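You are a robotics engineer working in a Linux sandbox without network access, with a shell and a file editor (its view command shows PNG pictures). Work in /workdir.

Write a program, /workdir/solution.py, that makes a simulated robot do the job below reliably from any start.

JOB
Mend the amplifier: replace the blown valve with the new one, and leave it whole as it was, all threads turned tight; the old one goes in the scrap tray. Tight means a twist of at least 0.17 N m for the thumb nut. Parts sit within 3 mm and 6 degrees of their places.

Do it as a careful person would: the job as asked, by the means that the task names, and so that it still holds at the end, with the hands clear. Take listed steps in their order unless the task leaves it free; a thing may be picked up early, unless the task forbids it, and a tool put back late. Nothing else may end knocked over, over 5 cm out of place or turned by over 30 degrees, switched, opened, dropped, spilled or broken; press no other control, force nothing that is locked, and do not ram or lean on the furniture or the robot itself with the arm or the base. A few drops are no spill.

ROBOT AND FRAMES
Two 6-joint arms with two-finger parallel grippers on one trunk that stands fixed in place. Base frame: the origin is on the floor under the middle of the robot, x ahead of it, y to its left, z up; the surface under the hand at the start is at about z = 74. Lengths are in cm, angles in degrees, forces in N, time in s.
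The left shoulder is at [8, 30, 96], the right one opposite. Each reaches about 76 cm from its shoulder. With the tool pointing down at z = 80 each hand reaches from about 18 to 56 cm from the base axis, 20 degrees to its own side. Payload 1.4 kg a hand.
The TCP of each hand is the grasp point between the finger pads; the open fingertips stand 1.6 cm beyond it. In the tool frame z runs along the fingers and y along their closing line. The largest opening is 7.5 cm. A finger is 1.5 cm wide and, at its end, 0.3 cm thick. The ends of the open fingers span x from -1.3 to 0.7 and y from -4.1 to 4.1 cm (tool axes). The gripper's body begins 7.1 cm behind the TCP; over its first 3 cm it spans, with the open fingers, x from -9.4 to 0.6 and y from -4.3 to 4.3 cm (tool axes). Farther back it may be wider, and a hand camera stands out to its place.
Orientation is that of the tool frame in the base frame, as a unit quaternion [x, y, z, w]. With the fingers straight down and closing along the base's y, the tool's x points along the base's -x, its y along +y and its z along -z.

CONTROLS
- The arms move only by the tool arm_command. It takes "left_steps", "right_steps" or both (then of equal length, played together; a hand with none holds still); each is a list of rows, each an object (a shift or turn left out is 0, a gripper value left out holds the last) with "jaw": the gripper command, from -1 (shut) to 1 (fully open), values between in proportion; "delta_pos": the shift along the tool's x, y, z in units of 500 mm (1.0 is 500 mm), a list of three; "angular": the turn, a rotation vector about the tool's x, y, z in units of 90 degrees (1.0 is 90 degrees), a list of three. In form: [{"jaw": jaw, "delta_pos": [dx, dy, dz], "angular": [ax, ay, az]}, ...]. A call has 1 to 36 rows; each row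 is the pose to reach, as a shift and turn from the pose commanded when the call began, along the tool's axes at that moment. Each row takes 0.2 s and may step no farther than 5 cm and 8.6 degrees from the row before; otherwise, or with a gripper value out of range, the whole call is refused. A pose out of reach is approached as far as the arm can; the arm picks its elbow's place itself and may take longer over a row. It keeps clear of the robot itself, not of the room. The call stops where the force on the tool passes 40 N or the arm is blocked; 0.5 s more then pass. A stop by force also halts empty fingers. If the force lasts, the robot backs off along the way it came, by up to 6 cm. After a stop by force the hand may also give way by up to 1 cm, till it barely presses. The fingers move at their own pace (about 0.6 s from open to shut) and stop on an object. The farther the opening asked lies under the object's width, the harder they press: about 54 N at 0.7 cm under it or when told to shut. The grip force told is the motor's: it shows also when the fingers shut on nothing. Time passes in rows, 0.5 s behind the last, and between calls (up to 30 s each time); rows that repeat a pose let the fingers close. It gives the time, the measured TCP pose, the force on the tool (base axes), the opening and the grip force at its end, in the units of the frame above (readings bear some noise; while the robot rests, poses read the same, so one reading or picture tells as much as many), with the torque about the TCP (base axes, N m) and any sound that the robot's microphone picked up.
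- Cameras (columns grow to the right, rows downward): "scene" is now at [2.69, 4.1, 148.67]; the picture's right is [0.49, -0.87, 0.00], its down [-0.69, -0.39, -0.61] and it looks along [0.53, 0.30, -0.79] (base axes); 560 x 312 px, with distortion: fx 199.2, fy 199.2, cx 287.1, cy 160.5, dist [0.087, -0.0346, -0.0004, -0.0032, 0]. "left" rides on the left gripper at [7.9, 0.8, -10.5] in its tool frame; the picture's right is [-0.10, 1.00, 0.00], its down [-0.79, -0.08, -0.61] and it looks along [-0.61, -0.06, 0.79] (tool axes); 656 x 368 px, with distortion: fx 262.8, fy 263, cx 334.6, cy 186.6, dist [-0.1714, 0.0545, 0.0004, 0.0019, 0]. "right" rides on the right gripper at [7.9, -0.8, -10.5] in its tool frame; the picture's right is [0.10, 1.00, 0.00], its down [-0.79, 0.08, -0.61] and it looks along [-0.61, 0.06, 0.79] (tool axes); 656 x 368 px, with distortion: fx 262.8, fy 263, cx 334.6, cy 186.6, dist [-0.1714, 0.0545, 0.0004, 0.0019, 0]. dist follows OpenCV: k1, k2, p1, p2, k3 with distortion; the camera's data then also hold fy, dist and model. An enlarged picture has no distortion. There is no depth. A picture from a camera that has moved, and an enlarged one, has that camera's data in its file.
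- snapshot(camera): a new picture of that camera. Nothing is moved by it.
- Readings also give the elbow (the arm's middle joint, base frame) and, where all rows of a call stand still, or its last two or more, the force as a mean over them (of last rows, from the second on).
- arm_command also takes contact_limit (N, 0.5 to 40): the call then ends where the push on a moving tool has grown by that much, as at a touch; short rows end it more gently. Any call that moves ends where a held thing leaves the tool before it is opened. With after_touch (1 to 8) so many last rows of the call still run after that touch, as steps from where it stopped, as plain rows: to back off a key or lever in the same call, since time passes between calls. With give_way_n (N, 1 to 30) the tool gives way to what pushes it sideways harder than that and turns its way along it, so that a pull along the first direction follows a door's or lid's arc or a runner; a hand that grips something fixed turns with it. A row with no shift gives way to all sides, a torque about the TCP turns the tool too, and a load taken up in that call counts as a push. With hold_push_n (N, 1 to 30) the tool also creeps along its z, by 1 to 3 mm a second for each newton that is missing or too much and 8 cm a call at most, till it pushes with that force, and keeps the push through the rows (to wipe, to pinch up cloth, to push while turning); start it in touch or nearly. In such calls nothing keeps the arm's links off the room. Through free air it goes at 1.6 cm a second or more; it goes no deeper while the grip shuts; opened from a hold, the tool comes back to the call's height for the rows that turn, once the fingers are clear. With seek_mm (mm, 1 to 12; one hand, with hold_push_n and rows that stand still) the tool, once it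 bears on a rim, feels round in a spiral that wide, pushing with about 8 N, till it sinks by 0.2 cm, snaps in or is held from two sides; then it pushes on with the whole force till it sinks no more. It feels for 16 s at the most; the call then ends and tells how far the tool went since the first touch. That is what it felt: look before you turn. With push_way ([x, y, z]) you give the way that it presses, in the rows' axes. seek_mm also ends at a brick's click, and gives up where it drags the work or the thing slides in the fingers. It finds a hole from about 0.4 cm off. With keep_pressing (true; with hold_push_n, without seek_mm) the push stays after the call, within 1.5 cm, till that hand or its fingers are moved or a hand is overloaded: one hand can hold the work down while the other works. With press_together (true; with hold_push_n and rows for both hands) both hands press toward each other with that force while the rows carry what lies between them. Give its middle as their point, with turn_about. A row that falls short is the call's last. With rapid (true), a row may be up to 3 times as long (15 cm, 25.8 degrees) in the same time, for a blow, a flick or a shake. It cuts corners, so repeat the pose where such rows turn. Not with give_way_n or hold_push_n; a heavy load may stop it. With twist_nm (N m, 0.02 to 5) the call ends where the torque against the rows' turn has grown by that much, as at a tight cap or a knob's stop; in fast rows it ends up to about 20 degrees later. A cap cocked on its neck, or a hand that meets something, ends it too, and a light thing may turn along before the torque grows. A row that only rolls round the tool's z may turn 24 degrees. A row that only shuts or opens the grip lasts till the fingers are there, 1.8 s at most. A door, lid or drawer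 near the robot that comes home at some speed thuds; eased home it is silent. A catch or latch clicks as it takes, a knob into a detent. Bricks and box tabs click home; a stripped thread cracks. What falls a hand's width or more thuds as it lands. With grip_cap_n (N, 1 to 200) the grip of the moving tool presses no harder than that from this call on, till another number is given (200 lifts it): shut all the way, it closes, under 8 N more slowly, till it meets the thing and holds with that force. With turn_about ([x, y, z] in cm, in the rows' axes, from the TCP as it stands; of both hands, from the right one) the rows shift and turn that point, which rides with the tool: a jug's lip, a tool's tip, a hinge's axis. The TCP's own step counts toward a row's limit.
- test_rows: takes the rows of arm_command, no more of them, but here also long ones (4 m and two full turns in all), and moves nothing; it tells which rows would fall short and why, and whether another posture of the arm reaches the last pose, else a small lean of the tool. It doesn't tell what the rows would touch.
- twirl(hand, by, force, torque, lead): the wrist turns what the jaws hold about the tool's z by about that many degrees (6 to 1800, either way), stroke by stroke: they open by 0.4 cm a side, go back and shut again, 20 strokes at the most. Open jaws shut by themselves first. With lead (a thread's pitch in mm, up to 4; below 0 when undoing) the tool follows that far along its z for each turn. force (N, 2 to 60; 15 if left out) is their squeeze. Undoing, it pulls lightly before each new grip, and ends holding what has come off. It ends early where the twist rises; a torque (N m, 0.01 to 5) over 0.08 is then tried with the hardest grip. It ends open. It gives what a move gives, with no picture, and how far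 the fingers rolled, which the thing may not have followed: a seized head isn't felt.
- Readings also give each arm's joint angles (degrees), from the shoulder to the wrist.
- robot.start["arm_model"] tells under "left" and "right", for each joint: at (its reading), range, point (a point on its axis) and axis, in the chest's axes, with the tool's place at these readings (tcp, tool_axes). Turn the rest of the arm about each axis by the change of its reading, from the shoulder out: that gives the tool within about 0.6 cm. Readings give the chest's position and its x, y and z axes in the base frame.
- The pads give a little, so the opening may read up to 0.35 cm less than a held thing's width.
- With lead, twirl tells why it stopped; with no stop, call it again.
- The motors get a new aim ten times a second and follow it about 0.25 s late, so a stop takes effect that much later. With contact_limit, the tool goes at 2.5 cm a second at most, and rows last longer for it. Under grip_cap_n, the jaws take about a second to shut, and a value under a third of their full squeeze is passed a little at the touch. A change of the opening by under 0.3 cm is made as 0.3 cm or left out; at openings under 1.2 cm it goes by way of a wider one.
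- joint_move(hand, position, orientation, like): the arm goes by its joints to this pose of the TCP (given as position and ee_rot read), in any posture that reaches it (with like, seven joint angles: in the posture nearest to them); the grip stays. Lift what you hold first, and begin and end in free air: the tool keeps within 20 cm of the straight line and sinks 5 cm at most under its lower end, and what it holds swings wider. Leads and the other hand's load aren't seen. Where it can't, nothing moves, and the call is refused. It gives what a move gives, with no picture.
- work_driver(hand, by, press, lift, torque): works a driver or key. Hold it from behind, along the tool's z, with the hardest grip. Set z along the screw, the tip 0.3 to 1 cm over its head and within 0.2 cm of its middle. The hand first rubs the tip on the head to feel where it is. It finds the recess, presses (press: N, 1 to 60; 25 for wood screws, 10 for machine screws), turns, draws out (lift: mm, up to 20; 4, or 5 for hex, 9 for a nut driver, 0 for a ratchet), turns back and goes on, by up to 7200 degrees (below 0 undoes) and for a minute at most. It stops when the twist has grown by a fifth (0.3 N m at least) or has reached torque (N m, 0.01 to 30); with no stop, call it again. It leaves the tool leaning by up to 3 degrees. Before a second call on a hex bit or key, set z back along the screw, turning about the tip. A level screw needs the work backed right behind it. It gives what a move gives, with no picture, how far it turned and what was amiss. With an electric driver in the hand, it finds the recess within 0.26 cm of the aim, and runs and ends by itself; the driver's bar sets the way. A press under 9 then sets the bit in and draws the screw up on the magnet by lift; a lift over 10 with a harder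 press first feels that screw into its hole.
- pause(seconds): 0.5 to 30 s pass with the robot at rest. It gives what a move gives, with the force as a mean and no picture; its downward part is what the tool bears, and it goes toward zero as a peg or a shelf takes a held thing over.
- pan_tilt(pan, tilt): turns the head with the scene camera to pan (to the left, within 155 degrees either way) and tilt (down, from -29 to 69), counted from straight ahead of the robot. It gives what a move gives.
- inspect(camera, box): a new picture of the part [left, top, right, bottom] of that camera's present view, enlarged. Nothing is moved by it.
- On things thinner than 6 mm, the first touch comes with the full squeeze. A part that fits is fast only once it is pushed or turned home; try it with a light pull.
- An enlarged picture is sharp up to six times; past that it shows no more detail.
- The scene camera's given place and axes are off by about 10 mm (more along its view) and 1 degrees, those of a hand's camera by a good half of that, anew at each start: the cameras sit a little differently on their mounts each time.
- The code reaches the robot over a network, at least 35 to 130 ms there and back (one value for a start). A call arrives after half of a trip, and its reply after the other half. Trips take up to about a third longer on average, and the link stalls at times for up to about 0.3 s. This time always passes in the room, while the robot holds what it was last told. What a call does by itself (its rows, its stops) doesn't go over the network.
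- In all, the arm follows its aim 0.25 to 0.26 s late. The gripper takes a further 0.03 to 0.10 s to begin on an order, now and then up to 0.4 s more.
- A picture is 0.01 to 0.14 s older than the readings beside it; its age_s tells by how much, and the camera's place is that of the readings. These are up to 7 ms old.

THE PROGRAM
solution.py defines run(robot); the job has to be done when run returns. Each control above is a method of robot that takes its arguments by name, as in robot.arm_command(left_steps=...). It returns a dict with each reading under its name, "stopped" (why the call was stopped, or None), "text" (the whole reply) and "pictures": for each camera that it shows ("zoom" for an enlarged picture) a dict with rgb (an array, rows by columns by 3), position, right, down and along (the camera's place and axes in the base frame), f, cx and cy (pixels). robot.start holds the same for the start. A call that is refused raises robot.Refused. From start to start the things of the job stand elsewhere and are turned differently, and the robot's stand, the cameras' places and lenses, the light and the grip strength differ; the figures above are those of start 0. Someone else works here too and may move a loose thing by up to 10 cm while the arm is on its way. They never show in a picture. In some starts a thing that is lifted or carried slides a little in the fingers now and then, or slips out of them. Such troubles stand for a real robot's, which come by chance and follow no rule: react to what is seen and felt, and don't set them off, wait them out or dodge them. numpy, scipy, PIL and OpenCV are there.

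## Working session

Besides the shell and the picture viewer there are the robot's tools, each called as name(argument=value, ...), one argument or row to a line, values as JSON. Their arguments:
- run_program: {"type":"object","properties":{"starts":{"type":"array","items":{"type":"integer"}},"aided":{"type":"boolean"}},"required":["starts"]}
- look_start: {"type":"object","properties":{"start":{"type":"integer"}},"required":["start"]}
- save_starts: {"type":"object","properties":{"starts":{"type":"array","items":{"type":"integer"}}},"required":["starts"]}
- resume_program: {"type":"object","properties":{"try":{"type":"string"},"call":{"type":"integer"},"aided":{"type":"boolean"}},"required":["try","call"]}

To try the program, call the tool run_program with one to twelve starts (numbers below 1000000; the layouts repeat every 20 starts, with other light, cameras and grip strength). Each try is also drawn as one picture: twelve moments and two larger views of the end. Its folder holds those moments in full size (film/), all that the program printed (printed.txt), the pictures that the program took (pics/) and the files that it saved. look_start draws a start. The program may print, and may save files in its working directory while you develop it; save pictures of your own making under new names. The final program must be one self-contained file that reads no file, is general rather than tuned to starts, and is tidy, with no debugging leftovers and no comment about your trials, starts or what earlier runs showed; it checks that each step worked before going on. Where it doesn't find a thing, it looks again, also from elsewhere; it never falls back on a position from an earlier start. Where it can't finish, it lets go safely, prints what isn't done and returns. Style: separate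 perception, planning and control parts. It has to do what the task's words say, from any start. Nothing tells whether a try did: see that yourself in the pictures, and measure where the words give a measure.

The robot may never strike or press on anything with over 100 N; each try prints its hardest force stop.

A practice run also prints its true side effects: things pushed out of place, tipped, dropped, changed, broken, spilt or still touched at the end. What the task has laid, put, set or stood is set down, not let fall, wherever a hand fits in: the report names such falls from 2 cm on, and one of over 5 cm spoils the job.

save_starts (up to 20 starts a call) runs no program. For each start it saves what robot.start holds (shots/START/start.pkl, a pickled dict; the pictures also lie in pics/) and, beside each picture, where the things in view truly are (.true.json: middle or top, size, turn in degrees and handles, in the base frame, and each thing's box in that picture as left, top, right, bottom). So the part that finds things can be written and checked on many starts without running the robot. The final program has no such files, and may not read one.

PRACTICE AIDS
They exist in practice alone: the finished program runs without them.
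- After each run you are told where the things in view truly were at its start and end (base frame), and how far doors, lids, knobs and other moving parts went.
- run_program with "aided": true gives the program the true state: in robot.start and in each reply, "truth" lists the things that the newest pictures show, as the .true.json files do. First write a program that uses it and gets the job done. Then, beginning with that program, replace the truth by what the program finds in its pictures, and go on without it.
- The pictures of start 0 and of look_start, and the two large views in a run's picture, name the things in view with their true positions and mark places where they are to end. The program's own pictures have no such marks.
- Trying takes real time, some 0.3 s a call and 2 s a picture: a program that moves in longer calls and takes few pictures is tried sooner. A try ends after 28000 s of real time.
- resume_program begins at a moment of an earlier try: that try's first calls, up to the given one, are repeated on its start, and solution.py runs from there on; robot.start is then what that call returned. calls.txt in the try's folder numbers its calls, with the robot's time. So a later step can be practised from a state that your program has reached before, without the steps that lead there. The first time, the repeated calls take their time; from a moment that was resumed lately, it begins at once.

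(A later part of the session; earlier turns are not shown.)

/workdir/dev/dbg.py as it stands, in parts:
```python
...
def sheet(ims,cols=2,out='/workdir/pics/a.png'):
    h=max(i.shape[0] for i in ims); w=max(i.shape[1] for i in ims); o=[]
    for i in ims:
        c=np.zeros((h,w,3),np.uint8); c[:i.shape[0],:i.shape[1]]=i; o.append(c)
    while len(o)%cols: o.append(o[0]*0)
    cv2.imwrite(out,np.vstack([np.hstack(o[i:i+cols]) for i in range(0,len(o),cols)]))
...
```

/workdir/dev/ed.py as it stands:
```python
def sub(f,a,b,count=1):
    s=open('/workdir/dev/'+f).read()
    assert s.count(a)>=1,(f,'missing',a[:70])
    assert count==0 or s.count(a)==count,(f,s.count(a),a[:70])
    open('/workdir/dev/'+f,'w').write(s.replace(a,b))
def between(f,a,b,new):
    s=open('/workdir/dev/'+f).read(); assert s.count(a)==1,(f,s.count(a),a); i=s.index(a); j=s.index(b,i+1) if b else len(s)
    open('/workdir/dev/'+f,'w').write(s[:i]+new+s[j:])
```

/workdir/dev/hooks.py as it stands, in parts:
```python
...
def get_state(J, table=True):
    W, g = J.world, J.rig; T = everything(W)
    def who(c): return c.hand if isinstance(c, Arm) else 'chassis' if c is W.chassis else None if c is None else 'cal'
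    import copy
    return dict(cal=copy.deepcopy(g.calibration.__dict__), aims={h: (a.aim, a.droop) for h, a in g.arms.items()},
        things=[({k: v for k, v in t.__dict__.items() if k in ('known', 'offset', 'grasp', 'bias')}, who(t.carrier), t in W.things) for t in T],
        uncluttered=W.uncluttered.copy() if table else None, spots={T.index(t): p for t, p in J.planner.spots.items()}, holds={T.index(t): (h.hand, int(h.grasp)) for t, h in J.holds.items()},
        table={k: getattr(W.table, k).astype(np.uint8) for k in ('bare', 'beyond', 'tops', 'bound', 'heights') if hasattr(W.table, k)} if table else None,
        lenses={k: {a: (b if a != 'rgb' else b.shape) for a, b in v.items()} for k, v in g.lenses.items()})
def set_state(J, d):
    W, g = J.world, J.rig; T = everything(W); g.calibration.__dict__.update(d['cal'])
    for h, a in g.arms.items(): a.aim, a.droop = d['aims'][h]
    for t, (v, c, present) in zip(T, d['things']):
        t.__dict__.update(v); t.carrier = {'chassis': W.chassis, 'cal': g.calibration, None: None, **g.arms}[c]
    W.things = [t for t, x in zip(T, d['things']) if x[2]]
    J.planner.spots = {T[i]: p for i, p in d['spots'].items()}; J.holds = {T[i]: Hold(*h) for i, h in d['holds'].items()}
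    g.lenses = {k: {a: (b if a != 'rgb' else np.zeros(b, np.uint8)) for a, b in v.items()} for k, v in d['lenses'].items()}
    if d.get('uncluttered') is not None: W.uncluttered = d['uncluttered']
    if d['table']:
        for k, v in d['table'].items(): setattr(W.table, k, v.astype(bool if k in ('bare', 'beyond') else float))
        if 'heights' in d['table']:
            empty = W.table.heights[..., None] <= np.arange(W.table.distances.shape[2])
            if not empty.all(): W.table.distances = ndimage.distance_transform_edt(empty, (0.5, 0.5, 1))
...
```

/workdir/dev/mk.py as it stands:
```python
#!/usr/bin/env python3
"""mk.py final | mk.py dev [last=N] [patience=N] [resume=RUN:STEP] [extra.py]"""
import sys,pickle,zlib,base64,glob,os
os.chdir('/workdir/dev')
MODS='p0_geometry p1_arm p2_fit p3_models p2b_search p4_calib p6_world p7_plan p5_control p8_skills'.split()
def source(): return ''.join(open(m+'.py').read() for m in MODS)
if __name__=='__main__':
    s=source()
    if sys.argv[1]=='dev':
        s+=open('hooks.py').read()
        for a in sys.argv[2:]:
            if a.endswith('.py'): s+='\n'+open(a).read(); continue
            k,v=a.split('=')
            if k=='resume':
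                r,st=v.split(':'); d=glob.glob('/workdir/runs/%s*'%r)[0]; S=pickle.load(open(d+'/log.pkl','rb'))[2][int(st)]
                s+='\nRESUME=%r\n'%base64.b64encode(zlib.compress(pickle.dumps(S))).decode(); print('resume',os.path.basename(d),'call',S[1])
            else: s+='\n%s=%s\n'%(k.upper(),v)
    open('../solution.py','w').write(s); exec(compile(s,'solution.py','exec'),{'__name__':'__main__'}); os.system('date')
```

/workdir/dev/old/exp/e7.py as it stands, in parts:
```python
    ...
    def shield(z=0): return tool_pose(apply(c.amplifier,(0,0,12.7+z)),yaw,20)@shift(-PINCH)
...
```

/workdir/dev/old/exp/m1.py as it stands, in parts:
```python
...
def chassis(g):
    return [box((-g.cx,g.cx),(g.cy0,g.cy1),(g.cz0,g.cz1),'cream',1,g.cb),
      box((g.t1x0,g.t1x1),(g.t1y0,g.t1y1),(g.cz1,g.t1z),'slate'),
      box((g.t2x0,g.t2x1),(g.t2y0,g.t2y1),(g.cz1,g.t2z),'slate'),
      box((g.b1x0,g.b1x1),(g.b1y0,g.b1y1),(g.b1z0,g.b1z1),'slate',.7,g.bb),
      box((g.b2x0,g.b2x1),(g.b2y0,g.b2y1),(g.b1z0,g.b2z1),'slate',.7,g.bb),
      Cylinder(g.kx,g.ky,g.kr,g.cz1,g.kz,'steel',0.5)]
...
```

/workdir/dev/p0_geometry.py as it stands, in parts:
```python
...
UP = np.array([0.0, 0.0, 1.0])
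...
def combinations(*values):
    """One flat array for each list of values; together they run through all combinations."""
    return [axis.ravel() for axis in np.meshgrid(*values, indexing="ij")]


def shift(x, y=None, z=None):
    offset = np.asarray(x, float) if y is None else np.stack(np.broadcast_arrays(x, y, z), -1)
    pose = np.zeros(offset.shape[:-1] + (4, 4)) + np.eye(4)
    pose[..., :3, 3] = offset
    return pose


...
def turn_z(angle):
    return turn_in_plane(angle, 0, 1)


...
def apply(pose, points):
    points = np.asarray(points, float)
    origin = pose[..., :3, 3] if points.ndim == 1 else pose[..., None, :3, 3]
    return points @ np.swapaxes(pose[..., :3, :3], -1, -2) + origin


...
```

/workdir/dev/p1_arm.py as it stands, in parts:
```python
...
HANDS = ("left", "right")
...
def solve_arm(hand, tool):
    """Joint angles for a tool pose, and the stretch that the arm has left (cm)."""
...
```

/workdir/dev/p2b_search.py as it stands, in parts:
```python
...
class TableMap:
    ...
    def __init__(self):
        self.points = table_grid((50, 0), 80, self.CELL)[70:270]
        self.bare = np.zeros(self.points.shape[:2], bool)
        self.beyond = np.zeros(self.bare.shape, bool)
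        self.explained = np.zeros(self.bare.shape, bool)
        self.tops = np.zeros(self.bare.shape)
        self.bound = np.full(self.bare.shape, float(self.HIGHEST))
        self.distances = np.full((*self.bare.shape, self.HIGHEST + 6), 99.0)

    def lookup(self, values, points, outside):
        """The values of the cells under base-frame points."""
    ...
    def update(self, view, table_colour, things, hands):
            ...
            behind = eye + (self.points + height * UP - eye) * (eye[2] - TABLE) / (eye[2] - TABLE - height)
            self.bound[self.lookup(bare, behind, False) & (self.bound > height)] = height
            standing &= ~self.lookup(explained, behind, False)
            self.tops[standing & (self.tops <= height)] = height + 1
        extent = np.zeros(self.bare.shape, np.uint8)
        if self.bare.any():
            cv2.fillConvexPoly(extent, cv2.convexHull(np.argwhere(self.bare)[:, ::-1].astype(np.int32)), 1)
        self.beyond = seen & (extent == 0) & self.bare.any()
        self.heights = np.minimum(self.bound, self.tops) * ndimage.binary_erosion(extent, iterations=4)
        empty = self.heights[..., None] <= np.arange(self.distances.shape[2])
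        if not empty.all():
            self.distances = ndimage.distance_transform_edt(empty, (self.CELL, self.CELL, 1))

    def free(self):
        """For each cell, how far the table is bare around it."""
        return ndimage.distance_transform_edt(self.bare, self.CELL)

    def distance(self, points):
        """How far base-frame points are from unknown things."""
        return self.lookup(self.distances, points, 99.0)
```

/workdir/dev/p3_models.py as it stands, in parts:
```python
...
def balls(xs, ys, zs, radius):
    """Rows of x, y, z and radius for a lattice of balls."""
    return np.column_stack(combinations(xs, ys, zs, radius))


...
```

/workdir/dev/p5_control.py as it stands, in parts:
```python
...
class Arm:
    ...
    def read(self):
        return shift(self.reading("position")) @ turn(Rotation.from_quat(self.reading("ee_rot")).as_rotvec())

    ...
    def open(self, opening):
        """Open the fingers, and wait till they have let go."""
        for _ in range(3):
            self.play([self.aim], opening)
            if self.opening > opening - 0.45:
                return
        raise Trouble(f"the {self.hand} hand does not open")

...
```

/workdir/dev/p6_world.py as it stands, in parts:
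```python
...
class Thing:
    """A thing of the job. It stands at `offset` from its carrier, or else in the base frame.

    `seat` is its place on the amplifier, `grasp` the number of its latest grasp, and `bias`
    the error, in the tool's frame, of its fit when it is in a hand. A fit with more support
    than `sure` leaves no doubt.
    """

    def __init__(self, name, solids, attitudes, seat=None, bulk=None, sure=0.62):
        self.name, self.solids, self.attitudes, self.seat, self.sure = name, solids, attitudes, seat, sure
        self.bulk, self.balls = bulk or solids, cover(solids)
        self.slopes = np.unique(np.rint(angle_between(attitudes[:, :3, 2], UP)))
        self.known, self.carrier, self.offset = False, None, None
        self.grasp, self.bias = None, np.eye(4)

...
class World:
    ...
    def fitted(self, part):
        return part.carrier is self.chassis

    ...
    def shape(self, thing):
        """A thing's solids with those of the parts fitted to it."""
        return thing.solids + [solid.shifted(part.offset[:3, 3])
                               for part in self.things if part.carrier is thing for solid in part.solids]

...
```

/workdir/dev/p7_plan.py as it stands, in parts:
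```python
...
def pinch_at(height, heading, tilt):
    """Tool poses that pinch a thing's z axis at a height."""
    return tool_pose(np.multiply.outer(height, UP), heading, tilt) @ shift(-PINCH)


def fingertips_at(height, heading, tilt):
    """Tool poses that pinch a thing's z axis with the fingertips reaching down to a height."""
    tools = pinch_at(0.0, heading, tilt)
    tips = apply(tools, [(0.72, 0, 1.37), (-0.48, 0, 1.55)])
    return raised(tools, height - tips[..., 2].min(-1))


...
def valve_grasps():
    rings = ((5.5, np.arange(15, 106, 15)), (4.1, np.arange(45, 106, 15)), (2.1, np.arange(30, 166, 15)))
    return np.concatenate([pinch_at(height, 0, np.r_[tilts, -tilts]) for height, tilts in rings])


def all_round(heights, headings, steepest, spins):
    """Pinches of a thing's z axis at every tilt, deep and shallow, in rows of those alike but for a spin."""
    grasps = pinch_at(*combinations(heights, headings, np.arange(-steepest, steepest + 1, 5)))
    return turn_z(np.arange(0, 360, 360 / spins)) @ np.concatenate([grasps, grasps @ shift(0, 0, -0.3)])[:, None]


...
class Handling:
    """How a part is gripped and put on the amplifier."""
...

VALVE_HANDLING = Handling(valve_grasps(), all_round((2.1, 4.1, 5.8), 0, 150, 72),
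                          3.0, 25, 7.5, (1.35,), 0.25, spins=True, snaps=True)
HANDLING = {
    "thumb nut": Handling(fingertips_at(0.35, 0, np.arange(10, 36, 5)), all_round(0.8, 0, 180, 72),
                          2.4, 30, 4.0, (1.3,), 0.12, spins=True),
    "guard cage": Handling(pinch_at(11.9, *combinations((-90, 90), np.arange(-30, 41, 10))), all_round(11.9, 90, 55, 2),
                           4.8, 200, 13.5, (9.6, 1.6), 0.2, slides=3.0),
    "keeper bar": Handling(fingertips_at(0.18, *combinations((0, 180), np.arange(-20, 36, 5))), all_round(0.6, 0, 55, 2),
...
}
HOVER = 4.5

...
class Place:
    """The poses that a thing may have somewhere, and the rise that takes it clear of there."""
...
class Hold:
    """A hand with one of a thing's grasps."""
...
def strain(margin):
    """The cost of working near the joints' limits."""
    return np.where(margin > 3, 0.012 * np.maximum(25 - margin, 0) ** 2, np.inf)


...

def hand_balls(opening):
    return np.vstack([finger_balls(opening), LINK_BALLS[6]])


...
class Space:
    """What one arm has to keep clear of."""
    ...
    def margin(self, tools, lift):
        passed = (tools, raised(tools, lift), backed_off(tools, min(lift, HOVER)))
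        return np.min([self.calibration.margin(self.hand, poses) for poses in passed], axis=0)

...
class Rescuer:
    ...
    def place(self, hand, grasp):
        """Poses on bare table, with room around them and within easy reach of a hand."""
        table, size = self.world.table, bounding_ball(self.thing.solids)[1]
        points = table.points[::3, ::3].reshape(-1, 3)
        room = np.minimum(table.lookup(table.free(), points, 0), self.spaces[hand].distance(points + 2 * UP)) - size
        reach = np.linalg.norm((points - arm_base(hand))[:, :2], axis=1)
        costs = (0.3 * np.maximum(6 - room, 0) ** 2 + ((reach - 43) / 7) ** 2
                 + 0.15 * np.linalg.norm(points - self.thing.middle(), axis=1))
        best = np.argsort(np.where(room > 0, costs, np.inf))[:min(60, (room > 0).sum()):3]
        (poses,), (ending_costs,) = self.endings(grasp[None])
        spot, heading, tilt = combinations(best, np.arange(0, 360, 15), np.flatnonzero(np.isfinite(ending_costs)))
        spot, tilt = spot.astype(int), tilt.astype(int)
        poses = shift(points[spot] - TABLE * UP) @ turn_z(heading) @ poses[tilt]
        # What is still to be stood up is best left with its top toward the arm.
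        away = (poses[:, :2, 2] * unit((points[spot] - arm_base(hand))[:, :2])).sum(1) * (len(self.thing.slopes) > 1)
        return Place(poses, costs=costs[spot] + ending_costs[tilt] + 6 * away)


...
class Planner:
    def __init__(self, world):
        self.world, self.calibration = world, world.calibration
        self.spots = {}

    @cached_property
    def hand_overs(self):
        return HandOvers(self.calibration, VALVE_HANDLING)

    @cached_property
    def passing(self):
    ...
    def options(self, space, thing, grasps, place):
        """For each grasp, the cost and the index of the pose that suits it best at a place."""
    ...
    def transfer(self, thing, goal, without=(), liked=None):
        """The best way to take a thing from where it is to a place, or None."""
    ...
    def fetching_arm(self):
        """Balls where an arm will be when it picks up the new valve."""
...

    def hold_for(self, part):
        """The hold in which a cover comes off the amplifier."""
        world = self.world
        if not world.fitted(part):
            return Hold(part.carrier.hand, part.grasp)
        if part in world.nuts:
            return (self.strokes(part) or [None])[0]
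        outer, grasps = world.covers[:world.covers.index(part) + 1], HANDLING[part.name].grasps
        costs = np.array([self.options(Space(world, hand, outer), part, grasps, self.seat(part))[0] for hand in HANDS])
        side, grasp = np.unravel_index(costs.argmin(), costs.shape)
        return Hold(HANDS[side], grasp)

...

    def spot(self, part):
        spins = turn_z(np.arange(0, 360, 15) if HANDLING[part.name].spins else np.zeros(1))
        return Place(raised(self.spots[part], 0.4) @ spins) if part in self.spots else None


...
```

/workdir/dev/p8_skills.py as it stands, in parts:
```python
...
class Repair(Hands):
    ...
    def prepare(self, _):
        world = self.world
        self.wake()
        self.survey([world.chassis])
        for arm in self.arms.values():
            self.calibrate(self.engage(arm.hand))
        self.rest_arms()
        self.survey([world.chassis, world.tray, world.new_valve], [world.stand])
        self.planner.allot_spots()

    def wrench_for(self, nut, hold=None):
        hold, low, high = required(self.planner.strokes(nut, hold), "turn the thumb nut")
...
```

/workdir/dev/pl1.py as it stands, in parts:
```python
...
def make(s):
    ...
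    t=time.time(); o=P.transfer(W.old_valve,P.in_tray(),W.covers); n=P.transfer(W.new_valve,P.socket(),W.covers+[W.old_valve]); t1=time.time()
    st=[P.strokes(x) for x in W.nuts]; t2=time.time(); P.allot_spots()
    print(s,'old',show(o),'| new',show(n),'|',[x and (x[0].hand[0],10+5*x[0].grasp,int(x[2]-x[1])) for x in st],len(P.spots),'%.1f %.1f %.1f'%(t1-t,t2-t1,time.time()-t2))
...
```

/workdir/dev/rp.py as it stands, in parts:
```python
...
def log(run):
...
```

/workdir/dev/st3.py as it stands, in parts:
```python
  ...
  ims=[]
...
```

View /workdir/pics/a.png

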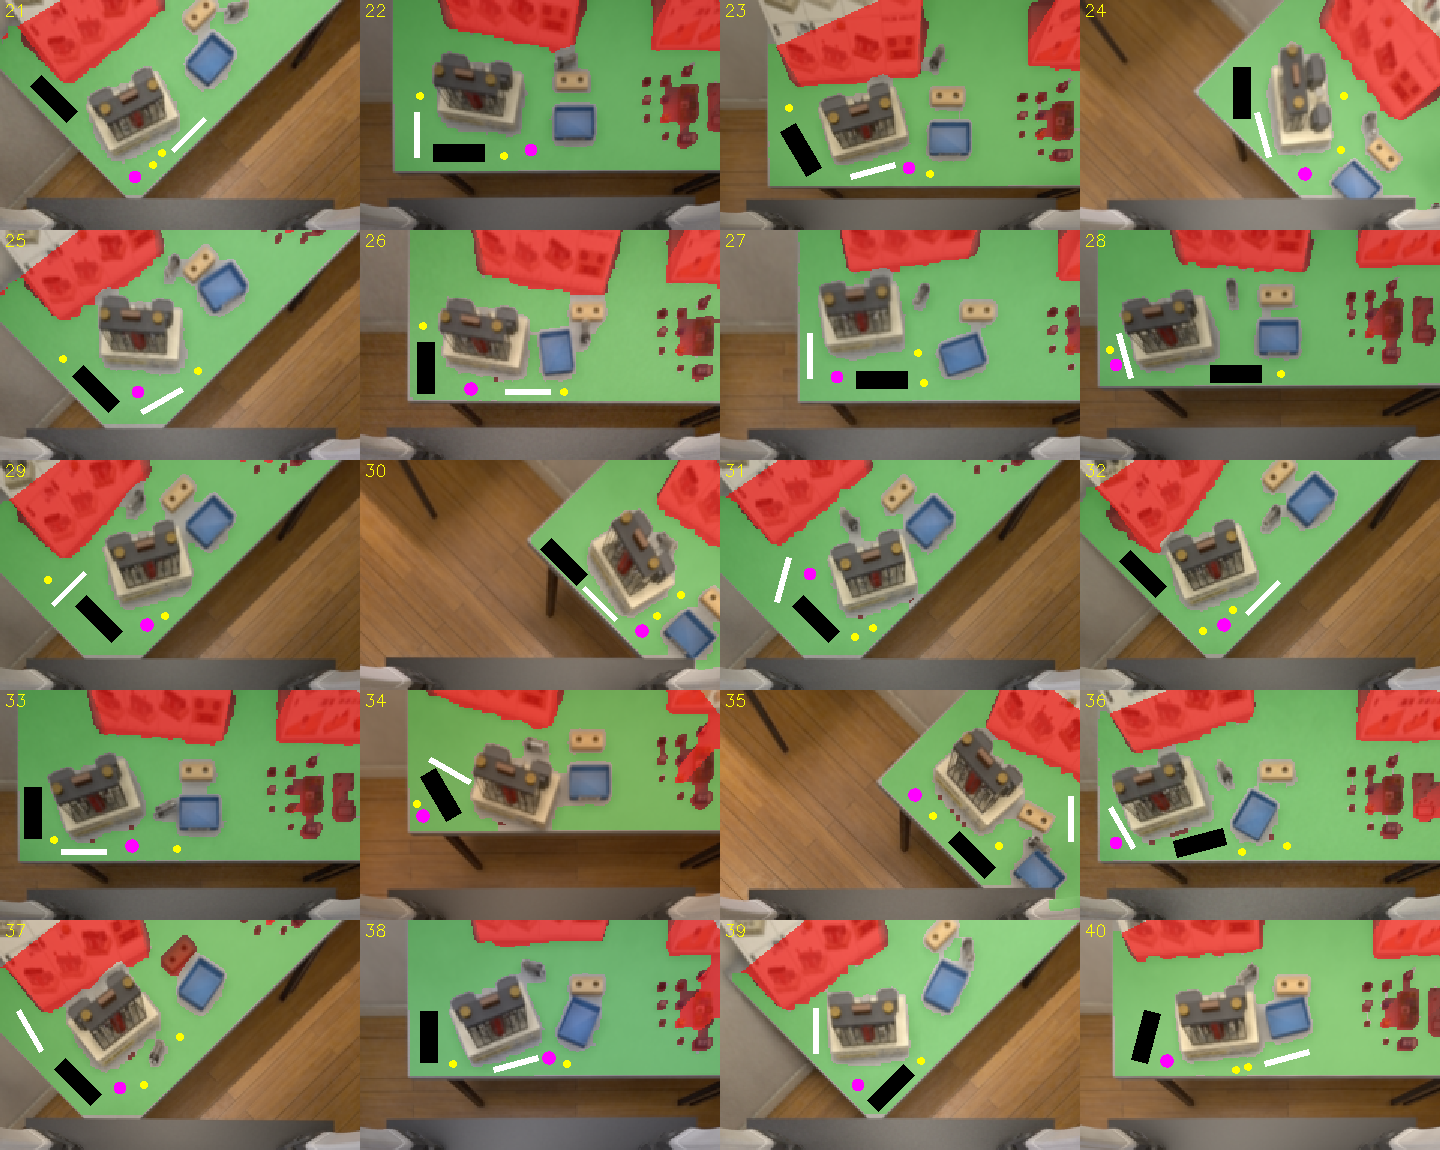

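```bash
cd /workdir/dev; cat > e1.py <<'EOF'
from ed import *
sub('p2b_search.py','''        self.explained = np.zeros(self.bare.shape, bool)
''','''        self.explained = np.zeros(self.bare.shape, bool)
        self.inland = np.zeros(self.bare.shape)
''')
sub('p2b_search.py','''        self.heights = np.minimum(self.bound, self.tops) * ndimage.binary_erosion(extent, iterations=4)
''','''        self.inland = ndimage.distance_transform_edt(extent, self.CELL)
        self.heights = np.minimum(self.bound, self.tops) * (self.inland > 2)
''')
sub('p7_plan.py','''def hand_balls(opening):''','''def brink(table, points):
    """The cost of leaving a thing that can roll near the table's edge."""
    return 0.08 * np.maximum(12 - table.lookup(table.inland, points, 0), 0) ** 2


def hand_balls(opening):''')
sub('p7_plan.py','''        costs = (0.3 * np.maximum(6 - room, 0) ** 2 + ((reach - 43) / 7) ** 2
''','''        costs = (0.3 * np.maximum(6 - room, 0) ** 2 + ((reach - 43) / 7) ** 2 + brink(table, points)
''')
between('p7_plan.py','    def hold_for(self','    def spot(self','''    def holds_for(self, part):
        """The costs and holds, one for a hand at most, in which a cover comes off the amplifier."""
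        world = self.world
        if not world.fitted(part):
            return [] if part.carrier is None or part.grasp is None else [(0, Hold(part.carrier.hand, part.grasp))]
        if part in world.nuts:
            strokes = self.strokes(part)
            return [(0, strokes[0])] if strokes else []
        outer, grasps = world.covers[:world.covers.index(part) + 1], HANDLING[part.name].grasps
        costs = {hand: self.options(Space(world, hand, outer), part, grasps, self.seat(part))[0] for hand in HANDS}
        return [(2 * cost.min(), Hold(hand, cost.argmin())) for hand, cost in costs.items() if np.isfinite(cost.min())]

    def spot_for(self, part, hold, poses, taken, fetching_arm):
        """The cost and the best of some poses on the table for a cover in a hold."""
        table, seat = self.world.table, (self.world.chassis.pose @ part.seat)[:3, 3]
        space, grasp = Space(self.world, hold.hand, [part], taken), HANDLING[part.name].grasps[hold.grasp]
        footprint = part.balls[part.balls[:, 2] == part.balls[0, 2]]
        room = table.lookup(table.free(), apply(poses, footprint[:, :3]), 0).min(1) - footprint[0, 3]
        poses, room = poses[room > 0.6], room[room > 0.6]
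        costs = strain(space.margin(poses @ grasp, HOVER) - 3)
        poses, room, costs = (values[np.isfinite(costs)] for values in (poses, room, costs))
        centres = apply(poses, footprint[:, :3])
        room = np.minimum(room, space.distance(centres).min(1) - footprint[0, 3])
        costs += 0.6 * np.maximum(4.5 - room, 0) ** 2 + 0.15 * np.linalg.norm(poses[:, :3, 3] - seat, axis=1)
        costs += np.abs(solve_arm(hold.hand, poses @ grasp)[0][:, 5]) / 90
        costs += brink(table, poses[:, :3, 3]) * (len(part.slopes) > 1)
        if fetching_arm:
            tops = (centres + UP * np.ptp(part.balls[:, 2])).reshape(-1, 3)
            costs += 5 * np.clip(7 - fetching_arm.distance(tops).reshape(centres.shape[:2]).min(1), 0, 5)
        place = Place(poses[room > 0.6], costs=costs[room > 0.6])
        if not len(place.poses):
            return np.inf, None
        (cost,), (index,) = self.options(space, part, grasp[None], place)
        return cost, place.poses[index]

    def allot_spots(self):
        """Choose a spot on the bare table for each cover that is not lying there yet."""
        world, table = self.world, self.world.table
        points = table.points[::2, ::2][(table.free() > 2)[::2, ::2]]
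        points = points[np.linalg.norm(points - world.chassis.pose[:3, 3], axis=1) < 42]
        lattice = (shift(points)[:, None] @ turn_z(np.arange(0, 360, 15))).reshape(-1, 4, 4)
        fetching_arm, taken, self.spots = self.fetching_arm(), [], {}
        for part in (world.cage, *world.nuts, world.shield, world.bar):
            lowest = np.inf
            for hold_cost, hold in self.holds_for(part):
                cost, pose = self.spot_for(part, hold, lattice, taken, fetching_arm)
                if hold_cost + cost < lowest:
                    lowest, self.spots[part] = hold_cost + cost, pose
            if part in self.spots:
                taken.append((self.spots[part], part.bulk))

''')
sub('hooks.py',"for k in ('bare', 'beyond', 'tops', 'bound', 'heights')","for k in ('bare', 'beyond', 'tops', 'bound', 'heights', 'inland')")
EOF
python3 e1.py && ./mk.py final && grep -n "exec" st1.py lib0.py | head; OMP_NUM_THREADS=1 timeout 570 python3 pl1.py | cut -d'|' -f3 | tr '\n' ';'
```

```text
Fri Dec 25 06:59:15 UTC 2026
st1.py:1:exec(open('v1.py').read().split("if __name__")[0])
st1.py:2:exec('def placed'+open('old/exp/ex.py').read().split('def placed')[1].split('def hands')[0])
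tables 1.5; [('l', 10, 210), ('l', 10, 205)] 5 1.3 0.1 2.2; [('l', 10, 220), ('l', 10, 220)] 5 1.1 0.1 3.0; [('l', 10, 210), ('l', 10, 220)] 5 1.5 0.1 3.4; [('r', 30, 105), ('r', 10, 215)] 4 1.4 0.1 2.0; [('l', 10, 215), ('l', 10, 205)] 5 1.3 0.1 3.3; [('l', 10, 215), ('l', 10, 215)] 5 1.8 0.1 1.9; [('l', 10, 215), ('l', 25, 115)] 5 1.1 0.1 2.5; [('l', 10, 215), ('l', 10, 215)] 5 1.0 0.1 1.6; [('l', 10, 215), ('l', 15, 140)] 5 1.7 0.1 2.8; [('r', 10, 185), ('r', 10, 215)] 5 0.9 0.1 1.8; [('l', 10, 215), ('l', 15, 150)] 5 1.9 0.1 4.4; [('l', 10, 215), ('l', 10, 180)] 5 0.8 0.1 2.2; [('l', 10, 215), ('l', 10, 220)] 5 1.5 0.1 2.5; [('l', 10, 210), ('l', 10, 180)] 5 1.9 0.1 1.9; [('r', 20, 120), ('r', 10, 215)] 5 0.9 0.1 2.3; [('l', 10, 215), ('l', 10, 215)] 5 1.2 0.1 1.5; [('l', 10, 215), ('l', 15, 150)] 5 1.3 0.1 2.8; [('l', 10, 215), ('l', 15, 145)] 5 1.5 0.1 2.4; [('l', 10, 220), ('l', 10, 180)] 5 1.5 0.1 2.3; [('l', 10, 215), ('l', 10, 195)] 5 1.8 0.1 2.9;
```

View /workdir/pics/a.png

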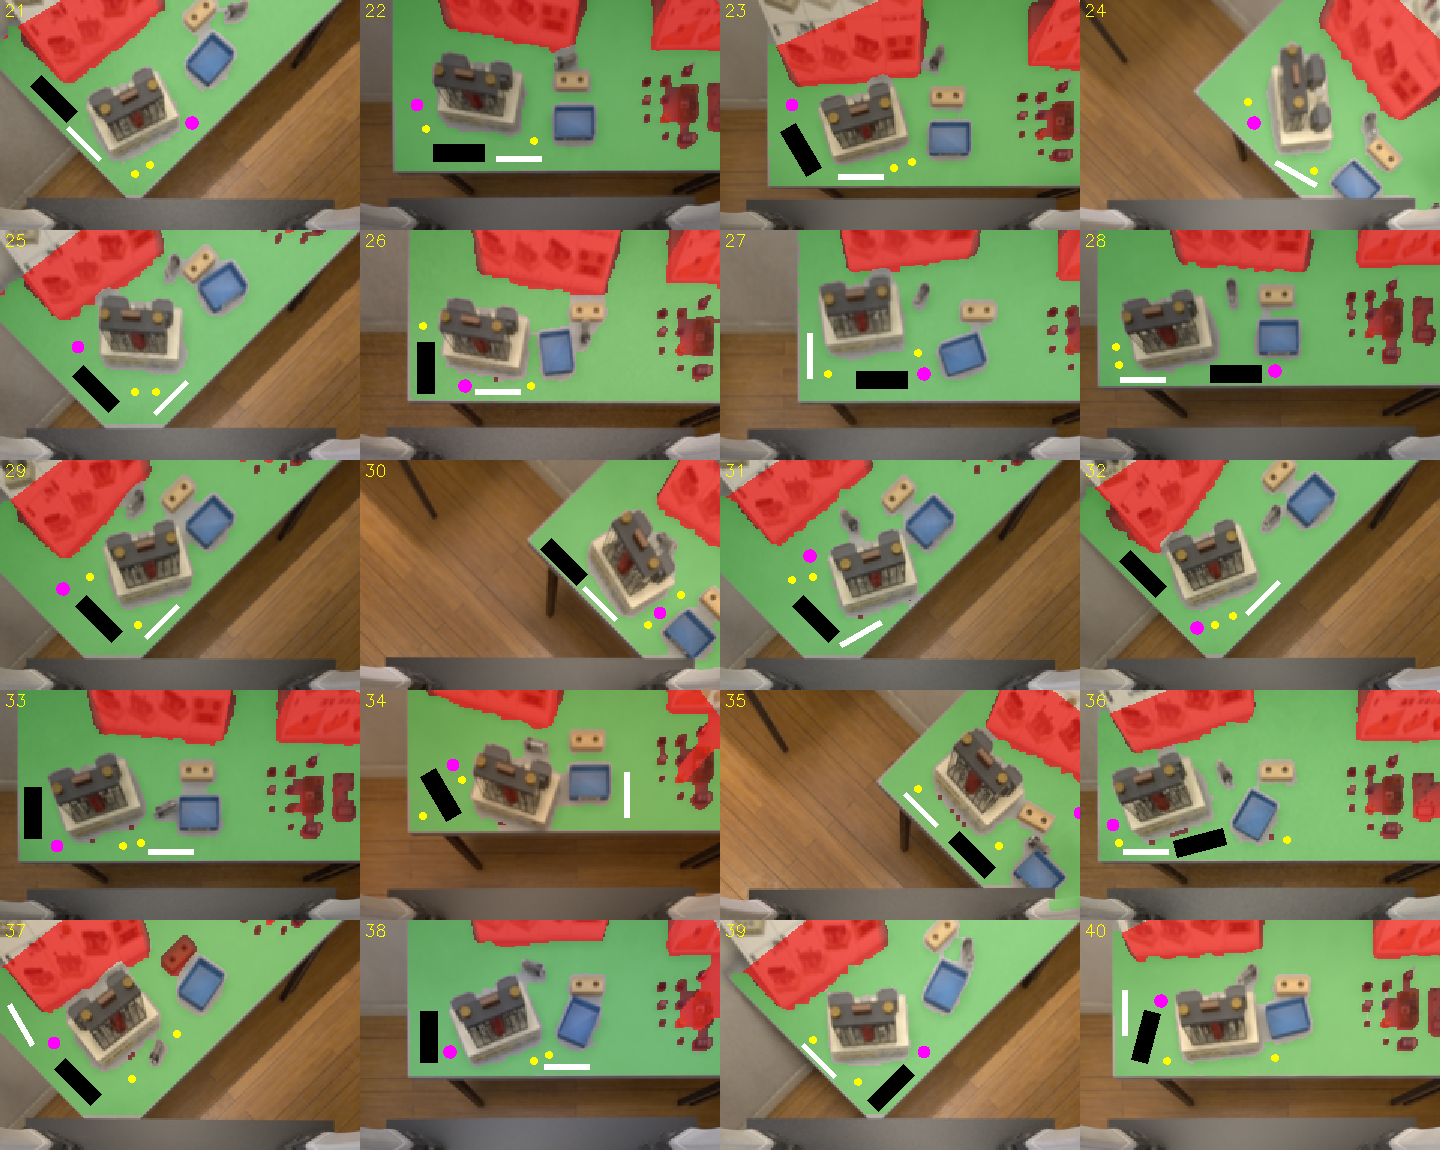

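```bash
cd /workdir/dev; cat > t.py <<'EOF'
__name__='x'
exec(open('pl1.py').read())
for s in range(21,41):
    W,P,w=make(s)
    print(s,[(p.name[:5],[(round(c,1),h.hand[0],int(h.grasp)) for c,h in P.holds_for(p)]) for p in (W.cage,W.bar,W.shield)])
EOF
OMP_NUM_THREADS=1 python3 t.py
```

```text
21 [('guard', [(np.float64(7.9), 'l', 15)]), ('keepe', [(np.float64(9.8), 'l', 7)]), ('valve', [(np.float64(2.0), 'l', 10)])]
22 [('guard', [(np.float64(4.5), 'l', 14)]), ('keepe', [(np.float64(12.3), 'l', 14)]), ('valve', [(np.float64(2.3), 'l', 19)])]
23 [('guard', [(np.float64(7.1), 'l', 15), (np.float64(16.0), 'r', 15)]), ('keepe', [(np.float64(9.8), 'l', 7), (np.float64(16.5), 'r', 23)]), ('valve', [(np.float64(2.0), 'l', 10), (np.float64(11.2), 'r', 23)])]
24 [('guard', []), ('keepe', [(np.float64(10.6), 'r', 20)]), ('valve', [(np.float64(4.5), 'r', 35)])]
25 [('guard', [(np.float64(4.6), 'l', 14)]), ('keepe', [(np.float64(7.9), 'l', 13)]), ('valve', [(np.float64(2.2), 'l', 16)])]
26 [('guard', [(np.float64(4.5), 'l', 14)]), ('keepe', [(np.float64(8.8), 'l', 13)]), ('valve', [(np.float64(2.0), 'l', 16)])]
27 [('guard', [(np.float64(7.0), 'l', 15)]), ('keepe', [(np.float64(12.3), 'l', 10)]), ('valve', [(np.float64(4.5), 'l', 8)])]
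28 [('guard', [(np.float64(4.5), 'l', 14)]), ('keepe', [(np.float64(8.0), 'l', 13)]), ('valve', [(np.float64(2.0), 'l', 16)])]
29 [('guard', [(np.float64(7.1), 'l', 15)]), ('keepe', [(np.float64(10.6), 'l', 8)]), ('valve', [(np.float64(2.6), 'l', 10)])]
30 [('guard', [(np.float64(13.9), 'r', 0)]), ('keepe', [(np.float64(9.8), 'r', 19)]), ('valve', [(np.float64(2.0), 'r', 31)])]
31 [('guard', [(np.float64(7.6), 'l', 15), (np.float64(13.0), 'r', 15)]), ('keepe', [(np.float64(10.0), 'l', 7), (np.float64(15.2), 'r', 1)]), ('valve', [(np.float64(2.3), 'l', 10), (np.float64(10.3), 'r', 23)])]
32 [('guard', [(np.float64(7.0), 'l', 15)]), ('keepe', [(np.float64(10.1), 'l', 7)]), ('valve', [(np.float64(2.2), 'l', 10)])]
33 [('guard', [(np.float64(4.6), 'l', 14)]), ('keepe', [(np.float64(9.8), 'l', 13)]), ('valve', [(np.float64(2.0), 'l', 13)])]
34 [('guard', [(np.float64(4.8), 'l', 14)]), ('keepe', [(np.float64(13.7), 'l', 13), (np.float64(16.6), 'r', 23)]), ('valve', [(np.float64(3.3), 'l', 16)])]
35 [('guard', [(np.float64(10.9), 'r', 0)]), ('keepe', [(np.float64(10.0), 'r', 19)]), ('valve', [(np.float64(2.7), 'r', 31)])]
36 [('guard', [(np.float64(4.5), 'l', 14)]), ('keepe', [(np.float64(7.3), 'l', 13)]), ('valve', [(np.float64(2.0), 'l', 16)])]
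37 [('guard', [(np.float64(8.8), 'l', 15)]), ('keepe', [(np.float64(9.9), 'l', 7)]), ('valve', [(np.float64(2.2), 'l', 7)])]
38 [('guard', [(np.float64(7.1), 'l', 15)]), ('keepe', [(np.float64(10.2), 'l', 7)]), ('valve', [(np.float64(2.4), 'l', 10)])]
39 [('guard', [(np.float64(5.8), 'l', 14)]), ('keepe', [(np.float64(10.8), 'l', 8), (np.float64(23.0), 'r', 23)]), ('valve', [(np.float64(2.3), 'l', 13)])]
40 [('guard', [(np.float64(5.2), 'l', 14)]), ('keepe', [(np.float64(10.8), 'l', 8)]), ('valve', [(np.float64(2.2), 'l', 13)])]
```

```bash
cd /workdir/dev; cat > t.py <<'EOF'
exec(open('/workdir/dev/rp.py').read())
L,V,S=log('026_start31'); n=S[3][1]
vs=[v for v in V if n-12<v['n']<n+25 and v['camera']!='scene'][:4]
sheet([cv2.resize(cv2.imdecode(v['jpg'],1)[...,::-1],(640,360)) for v in vs],2)
EOF
python3 t.py; grep -n "HANDLING\[" p*.py | grep -v "^pl" | wc -l
```

```text
23
```

View /workdir/pics/a.png

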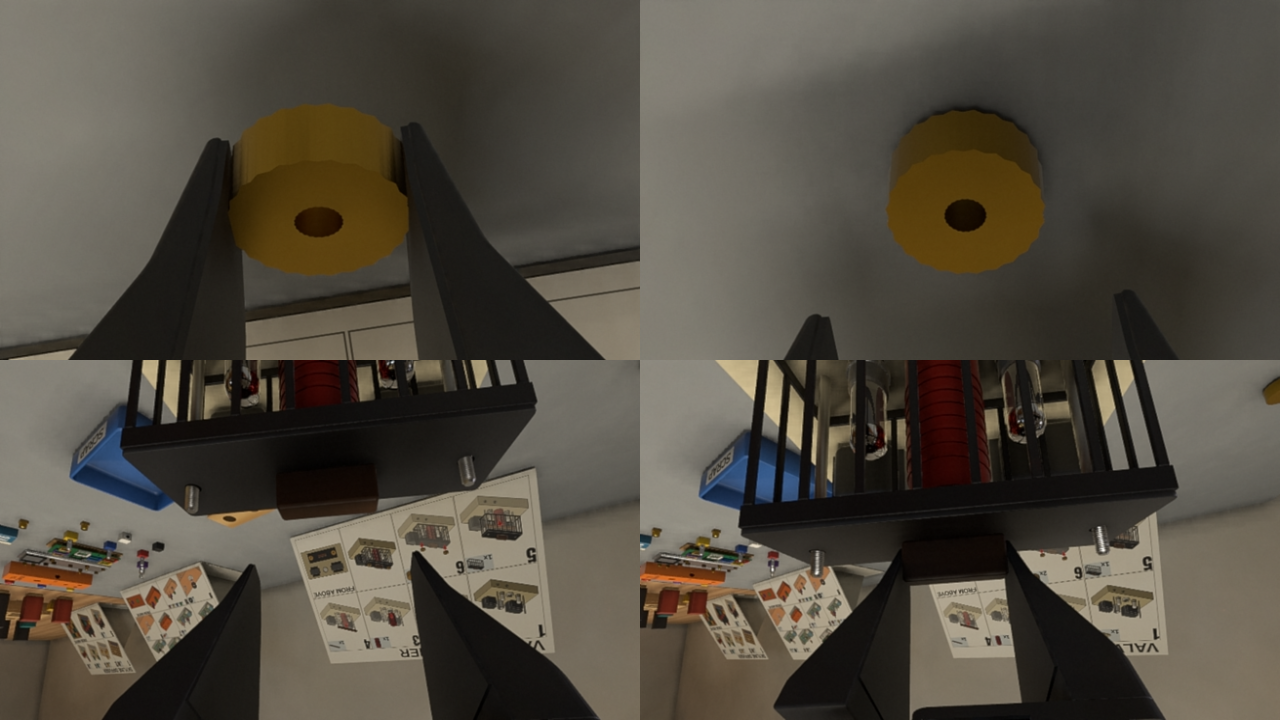

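```bash
cd /workdir/dev; sed -i -E 's/HANDLING\[(thing|part|nut)\.name\]/\1.handling/g' p7_plan.py p8_skills.py; grep -n "HANDLING\[" p7_plan.py p8_skills.py; cat > e1.py <<'EOF'
from ed import *
between('p7_plan.py','VALVE_HANDLING = Handling','HOVER = 4.5','''NUT_HANDLING = Handling(fingertips_at(0.35, 0, np.arange(10, 36, 5)), all_round(0.8, 0, 180, 72),
                        2.4, 30, 4.0, (1.3,), 0.12, spins=True)
CAGE_HANDLINGS = [Handling(pinch_at(11.9, *combinations((heading - 180, heading), np.arange(-30, 41, 10))),
                           all_round(11.9, heading, 55, 2), width, 200, 13.5, (9.6, 1.6), 0.2, slides=3.0)
                  for heading, width in ((90, 4.8), (180, 1.4))]
BAR_HANDLING = Handling(fingertips_at(0.18, *combinations((0, 180), np.arange(-20, 36, 5))), all_round(0.6, 0, 55, 2),
                        1.75, 35, 5.0, (3.1, 1.8), 0.13, slides=4.0)
SHIELD_HANDLING = Handling(pinch_at(7.3, *combinations(np.arange(0, 360, 15), (10, 20, 30))),
                           all_round(6.5, 0, 120, 72), 4.05, 30, 13.0, (2.9, 1.45), 0.25, snaps=True)
VALVE_HANDLING = Handling(valve_grasps(), all_round((2.1, 4.1, 5.8), 0, 150, 72),
                          3.0, 25, 7.5, (1.35,), 0.25, spins=True, snaps=True)
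''')
sub('p7_plan.py','''        self.spots = {}

    @cached_property''','''        self.spots = {}
        for nut in world.nuts:
            nut.handling = NUT_HANDLING
        world.cage.handling, world.bar.handling, world.shield.handling = CAGE_HANDLINGS[0], BAR_HANDLING, SHIELD_HANDLING
        world.old_valve.handling = world.new_valve.handling = VALVE_HANDLING

    @cached_property''')
sub('p7_plan.py','''    def spot_for(self''','''    def choose_cage_handling(self):
        """Take the cage by the ends of its handle if that is easy, or else by its sides."""
        cage, costs = self.world.cage, []
        for cage.handling in CAGE_HANDLINGS:
            costs.append(min((cost for cost, _ in self.holds_for(cage)), default=np.inf))
        cage.handling = CAGE_HANDLINGS[int(costs[1] + 7 < costs[0])]

    def spot_for(self''')
sub('p8_skills.py','''        self.planner.allot_spots()

    def wrench_for''','''        self.planner.choose_cage_handling()
        self.planner.allot_spots()

    def wrench_for''')
sub('p6_world.py','''    `seat` is its place on the amplifier, `grasp` the number of its latest grasp, and `bias`
    the error, in the tool's frame, of its fit when it is in a hand. A fit with more support
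    than `sure` leaves no doubt.''','''    `seat` is its place on the amplifier, `grasp` the number of its latest grasp among those of its
    `handling`, and `bias` the error, in the tool's frame, of its fit when it is in a hand. A fit
    with more support than `sure` leaves no doubt.''')
sub('p6_world.py','self.grasp, self.bias = None, np.eye(4)','self.handling, self.grasp, self.bias = None, None, np.eye(4)')
sub('hooks.py',"""        uncluttered=""","""        cage=int(W.cage.handling is CAGE_HANDLINGS[1]), uncluttered=""")
sub('hooks.py',"""    if d.get('uncluttered')""","""    W.cage.handling = CAGE_HANDLINGS[d.get('cage', 0)]
    if d.get('uncluttered')""")
sub('pl1.py',"t2=time.time(); P.allot_spots()","t2=time.time(); P.choose_cage_handling(); P.allot_spots()")
EOF
python3 e1.py; ./mk.py final; cat > t.py <<'EOF'
__name__='x'
exec(open('pl1.py').read())
for s in range(21,41):
    W,P,w=make(s); o=[]
    for W.cage.handling in CAGE_HANDLINGS: o.append([(round(float(c),1),h.hand[0],-30+10*(int(h.grasp)%8)) for c,h in P.holds_for(W.cage)])
    P.choose_cage_handling(); P.allot_spots()
    print(s,o,W.cage.handling.width,len(P.spots),[ (lambda p:p and (p.holds[0].hand[0],round(float(p.cost))))(P.transfer(x,P.spot(x),W.covers[:i])) for i,x in enumerate(W.covers)])
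EOF
OMP_NUM_THREADS=1 python3 t.py
```

```text
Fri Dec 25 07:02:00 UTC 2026
21 [[(7.9, 'l', 40)], [(5.7, 'l', 30)]] 4.8 5 [('l', 3), ('l', 4), ('l', 5), ('l', 6), ('l', 1)]
22 [[(4.5, 'l', 30)], []] 4.8 5 [('l', 3), ('l', 4), ('l', 3), ('l', 7), ('l', 1)]
23 [[(7.1, 'l', 40), (16.0, 'r', 40)], [(6.2, 'l', 30)]] 4.8 5 [('l', 3), ('l', 3), ('l', 4), ('l', 6), ('l', 2)]
24 [[], [(6.6, 'r', 30)]] 1.4 5 [('r', 5), ('r', 3), ('r', 4), ('r', 6), ('r', 3)]
25 [[(4.6, 'l', 30)], []] 4.8 5 [('l', 3), ('l', 4), ('l', 3), ('l', 5), ('l', 1)]
26 [[(4.5, 'l', 30)], []] 4.8 5 [('l', 3), ('l', 3), ('l', 3), ('l', 5), ('l', 1)]
27 [[(7.0, 'l', 40)], [(14.4, 'l', -30)]] 4.8 5 [('l', 4), ('l', 5), ('l', 4), ('l', 7), ('l', 3)]
28 [[(4.5, 'l', 30)], []] 4.8 5 [('l', 3), ('l', 3), ('l', 3), ('l', 5), ('l', 1)]
29 [[(7.1, 'l', 40)], [(7.1, 'l', 40)]] 4.8 5 [('l', 4), ('l', 5), ('l', 4), ('l', 6), ('l', 2)]
30 [[(13.9, 'r', -30)], [(4.6, 'r', 30)]] 1.4 5 [('r', 4), ('r', 3), ('r', 3), ('r', 6), ('r', 1)]
31 [[(7.6, 'l', 40), (13.0, 'r', 40)], [(7.0, 'l', 40)]] 4.8 5 [('l', 3), ('l', 4), ('l', 5), ('l', 6), ('l', 1)]
32 [[(7.0, 'l', 40)], [(7.1, 'l', 40)]] 4.8 5 [('l', 3), ('l', 4), ('l', 4), ('l', 6), ('l', 1)]
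33 [[(4.6, 'l', 30)], [(11.7, 'l', -30)]] 4.8 5 [('l', 3), ('l', 3), ('l', 3), ('l', 5), ('l', 1)]
34 [[(4.8, 'l', 30)], []] 4.8 5 [('l', 4), ('l', 4), ('l', 3), ('r', 10), ('l', 3)]
35 [[(10.9, 'r', -30)], [(5.9, 'r', 30)]] 4.8 5 [('r', 5), ('r', 3), ('r', 6), ('r', 6), ('r', 2)]
36 [[(4.5, 'l', 30)], []] 4.8 5 [('l', 3), ('l', 3), ('l', 3), ('l', 4), ('l', 1)]
37 [[(8.8, 'l', 40)], [(6.0, 'l', 30)]] 4.8 5 [('l', 3), ('l', 4), ('l', 5), ('l', 6), ('l', 1)]
38 [[(7.1, 'l', 40)], [(7.0, 'l', 40)]] 4.8 5 [('l', 3), ('l', 4), ('l', 5), ('l', 6), ('l', 1)]
39 [[(5.8, 'l', 30)], [(10.6, 'l', 40)]] 4.8 5 [('l', 3), ('l', 4), ('l', 4), ('l', 7), ('l', 2)]
40 [[(5.2, 'l', 30)], [(9.9, 'l', -30)]] 4.8 5 [('l', 3), ('l', 4), ('l', 3), ('l', 7), ('l', 2)]
```

```bash
cd /workdir/dev; ./mk.py dev patience=8
```

```text
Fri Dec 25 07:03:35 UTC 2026
```

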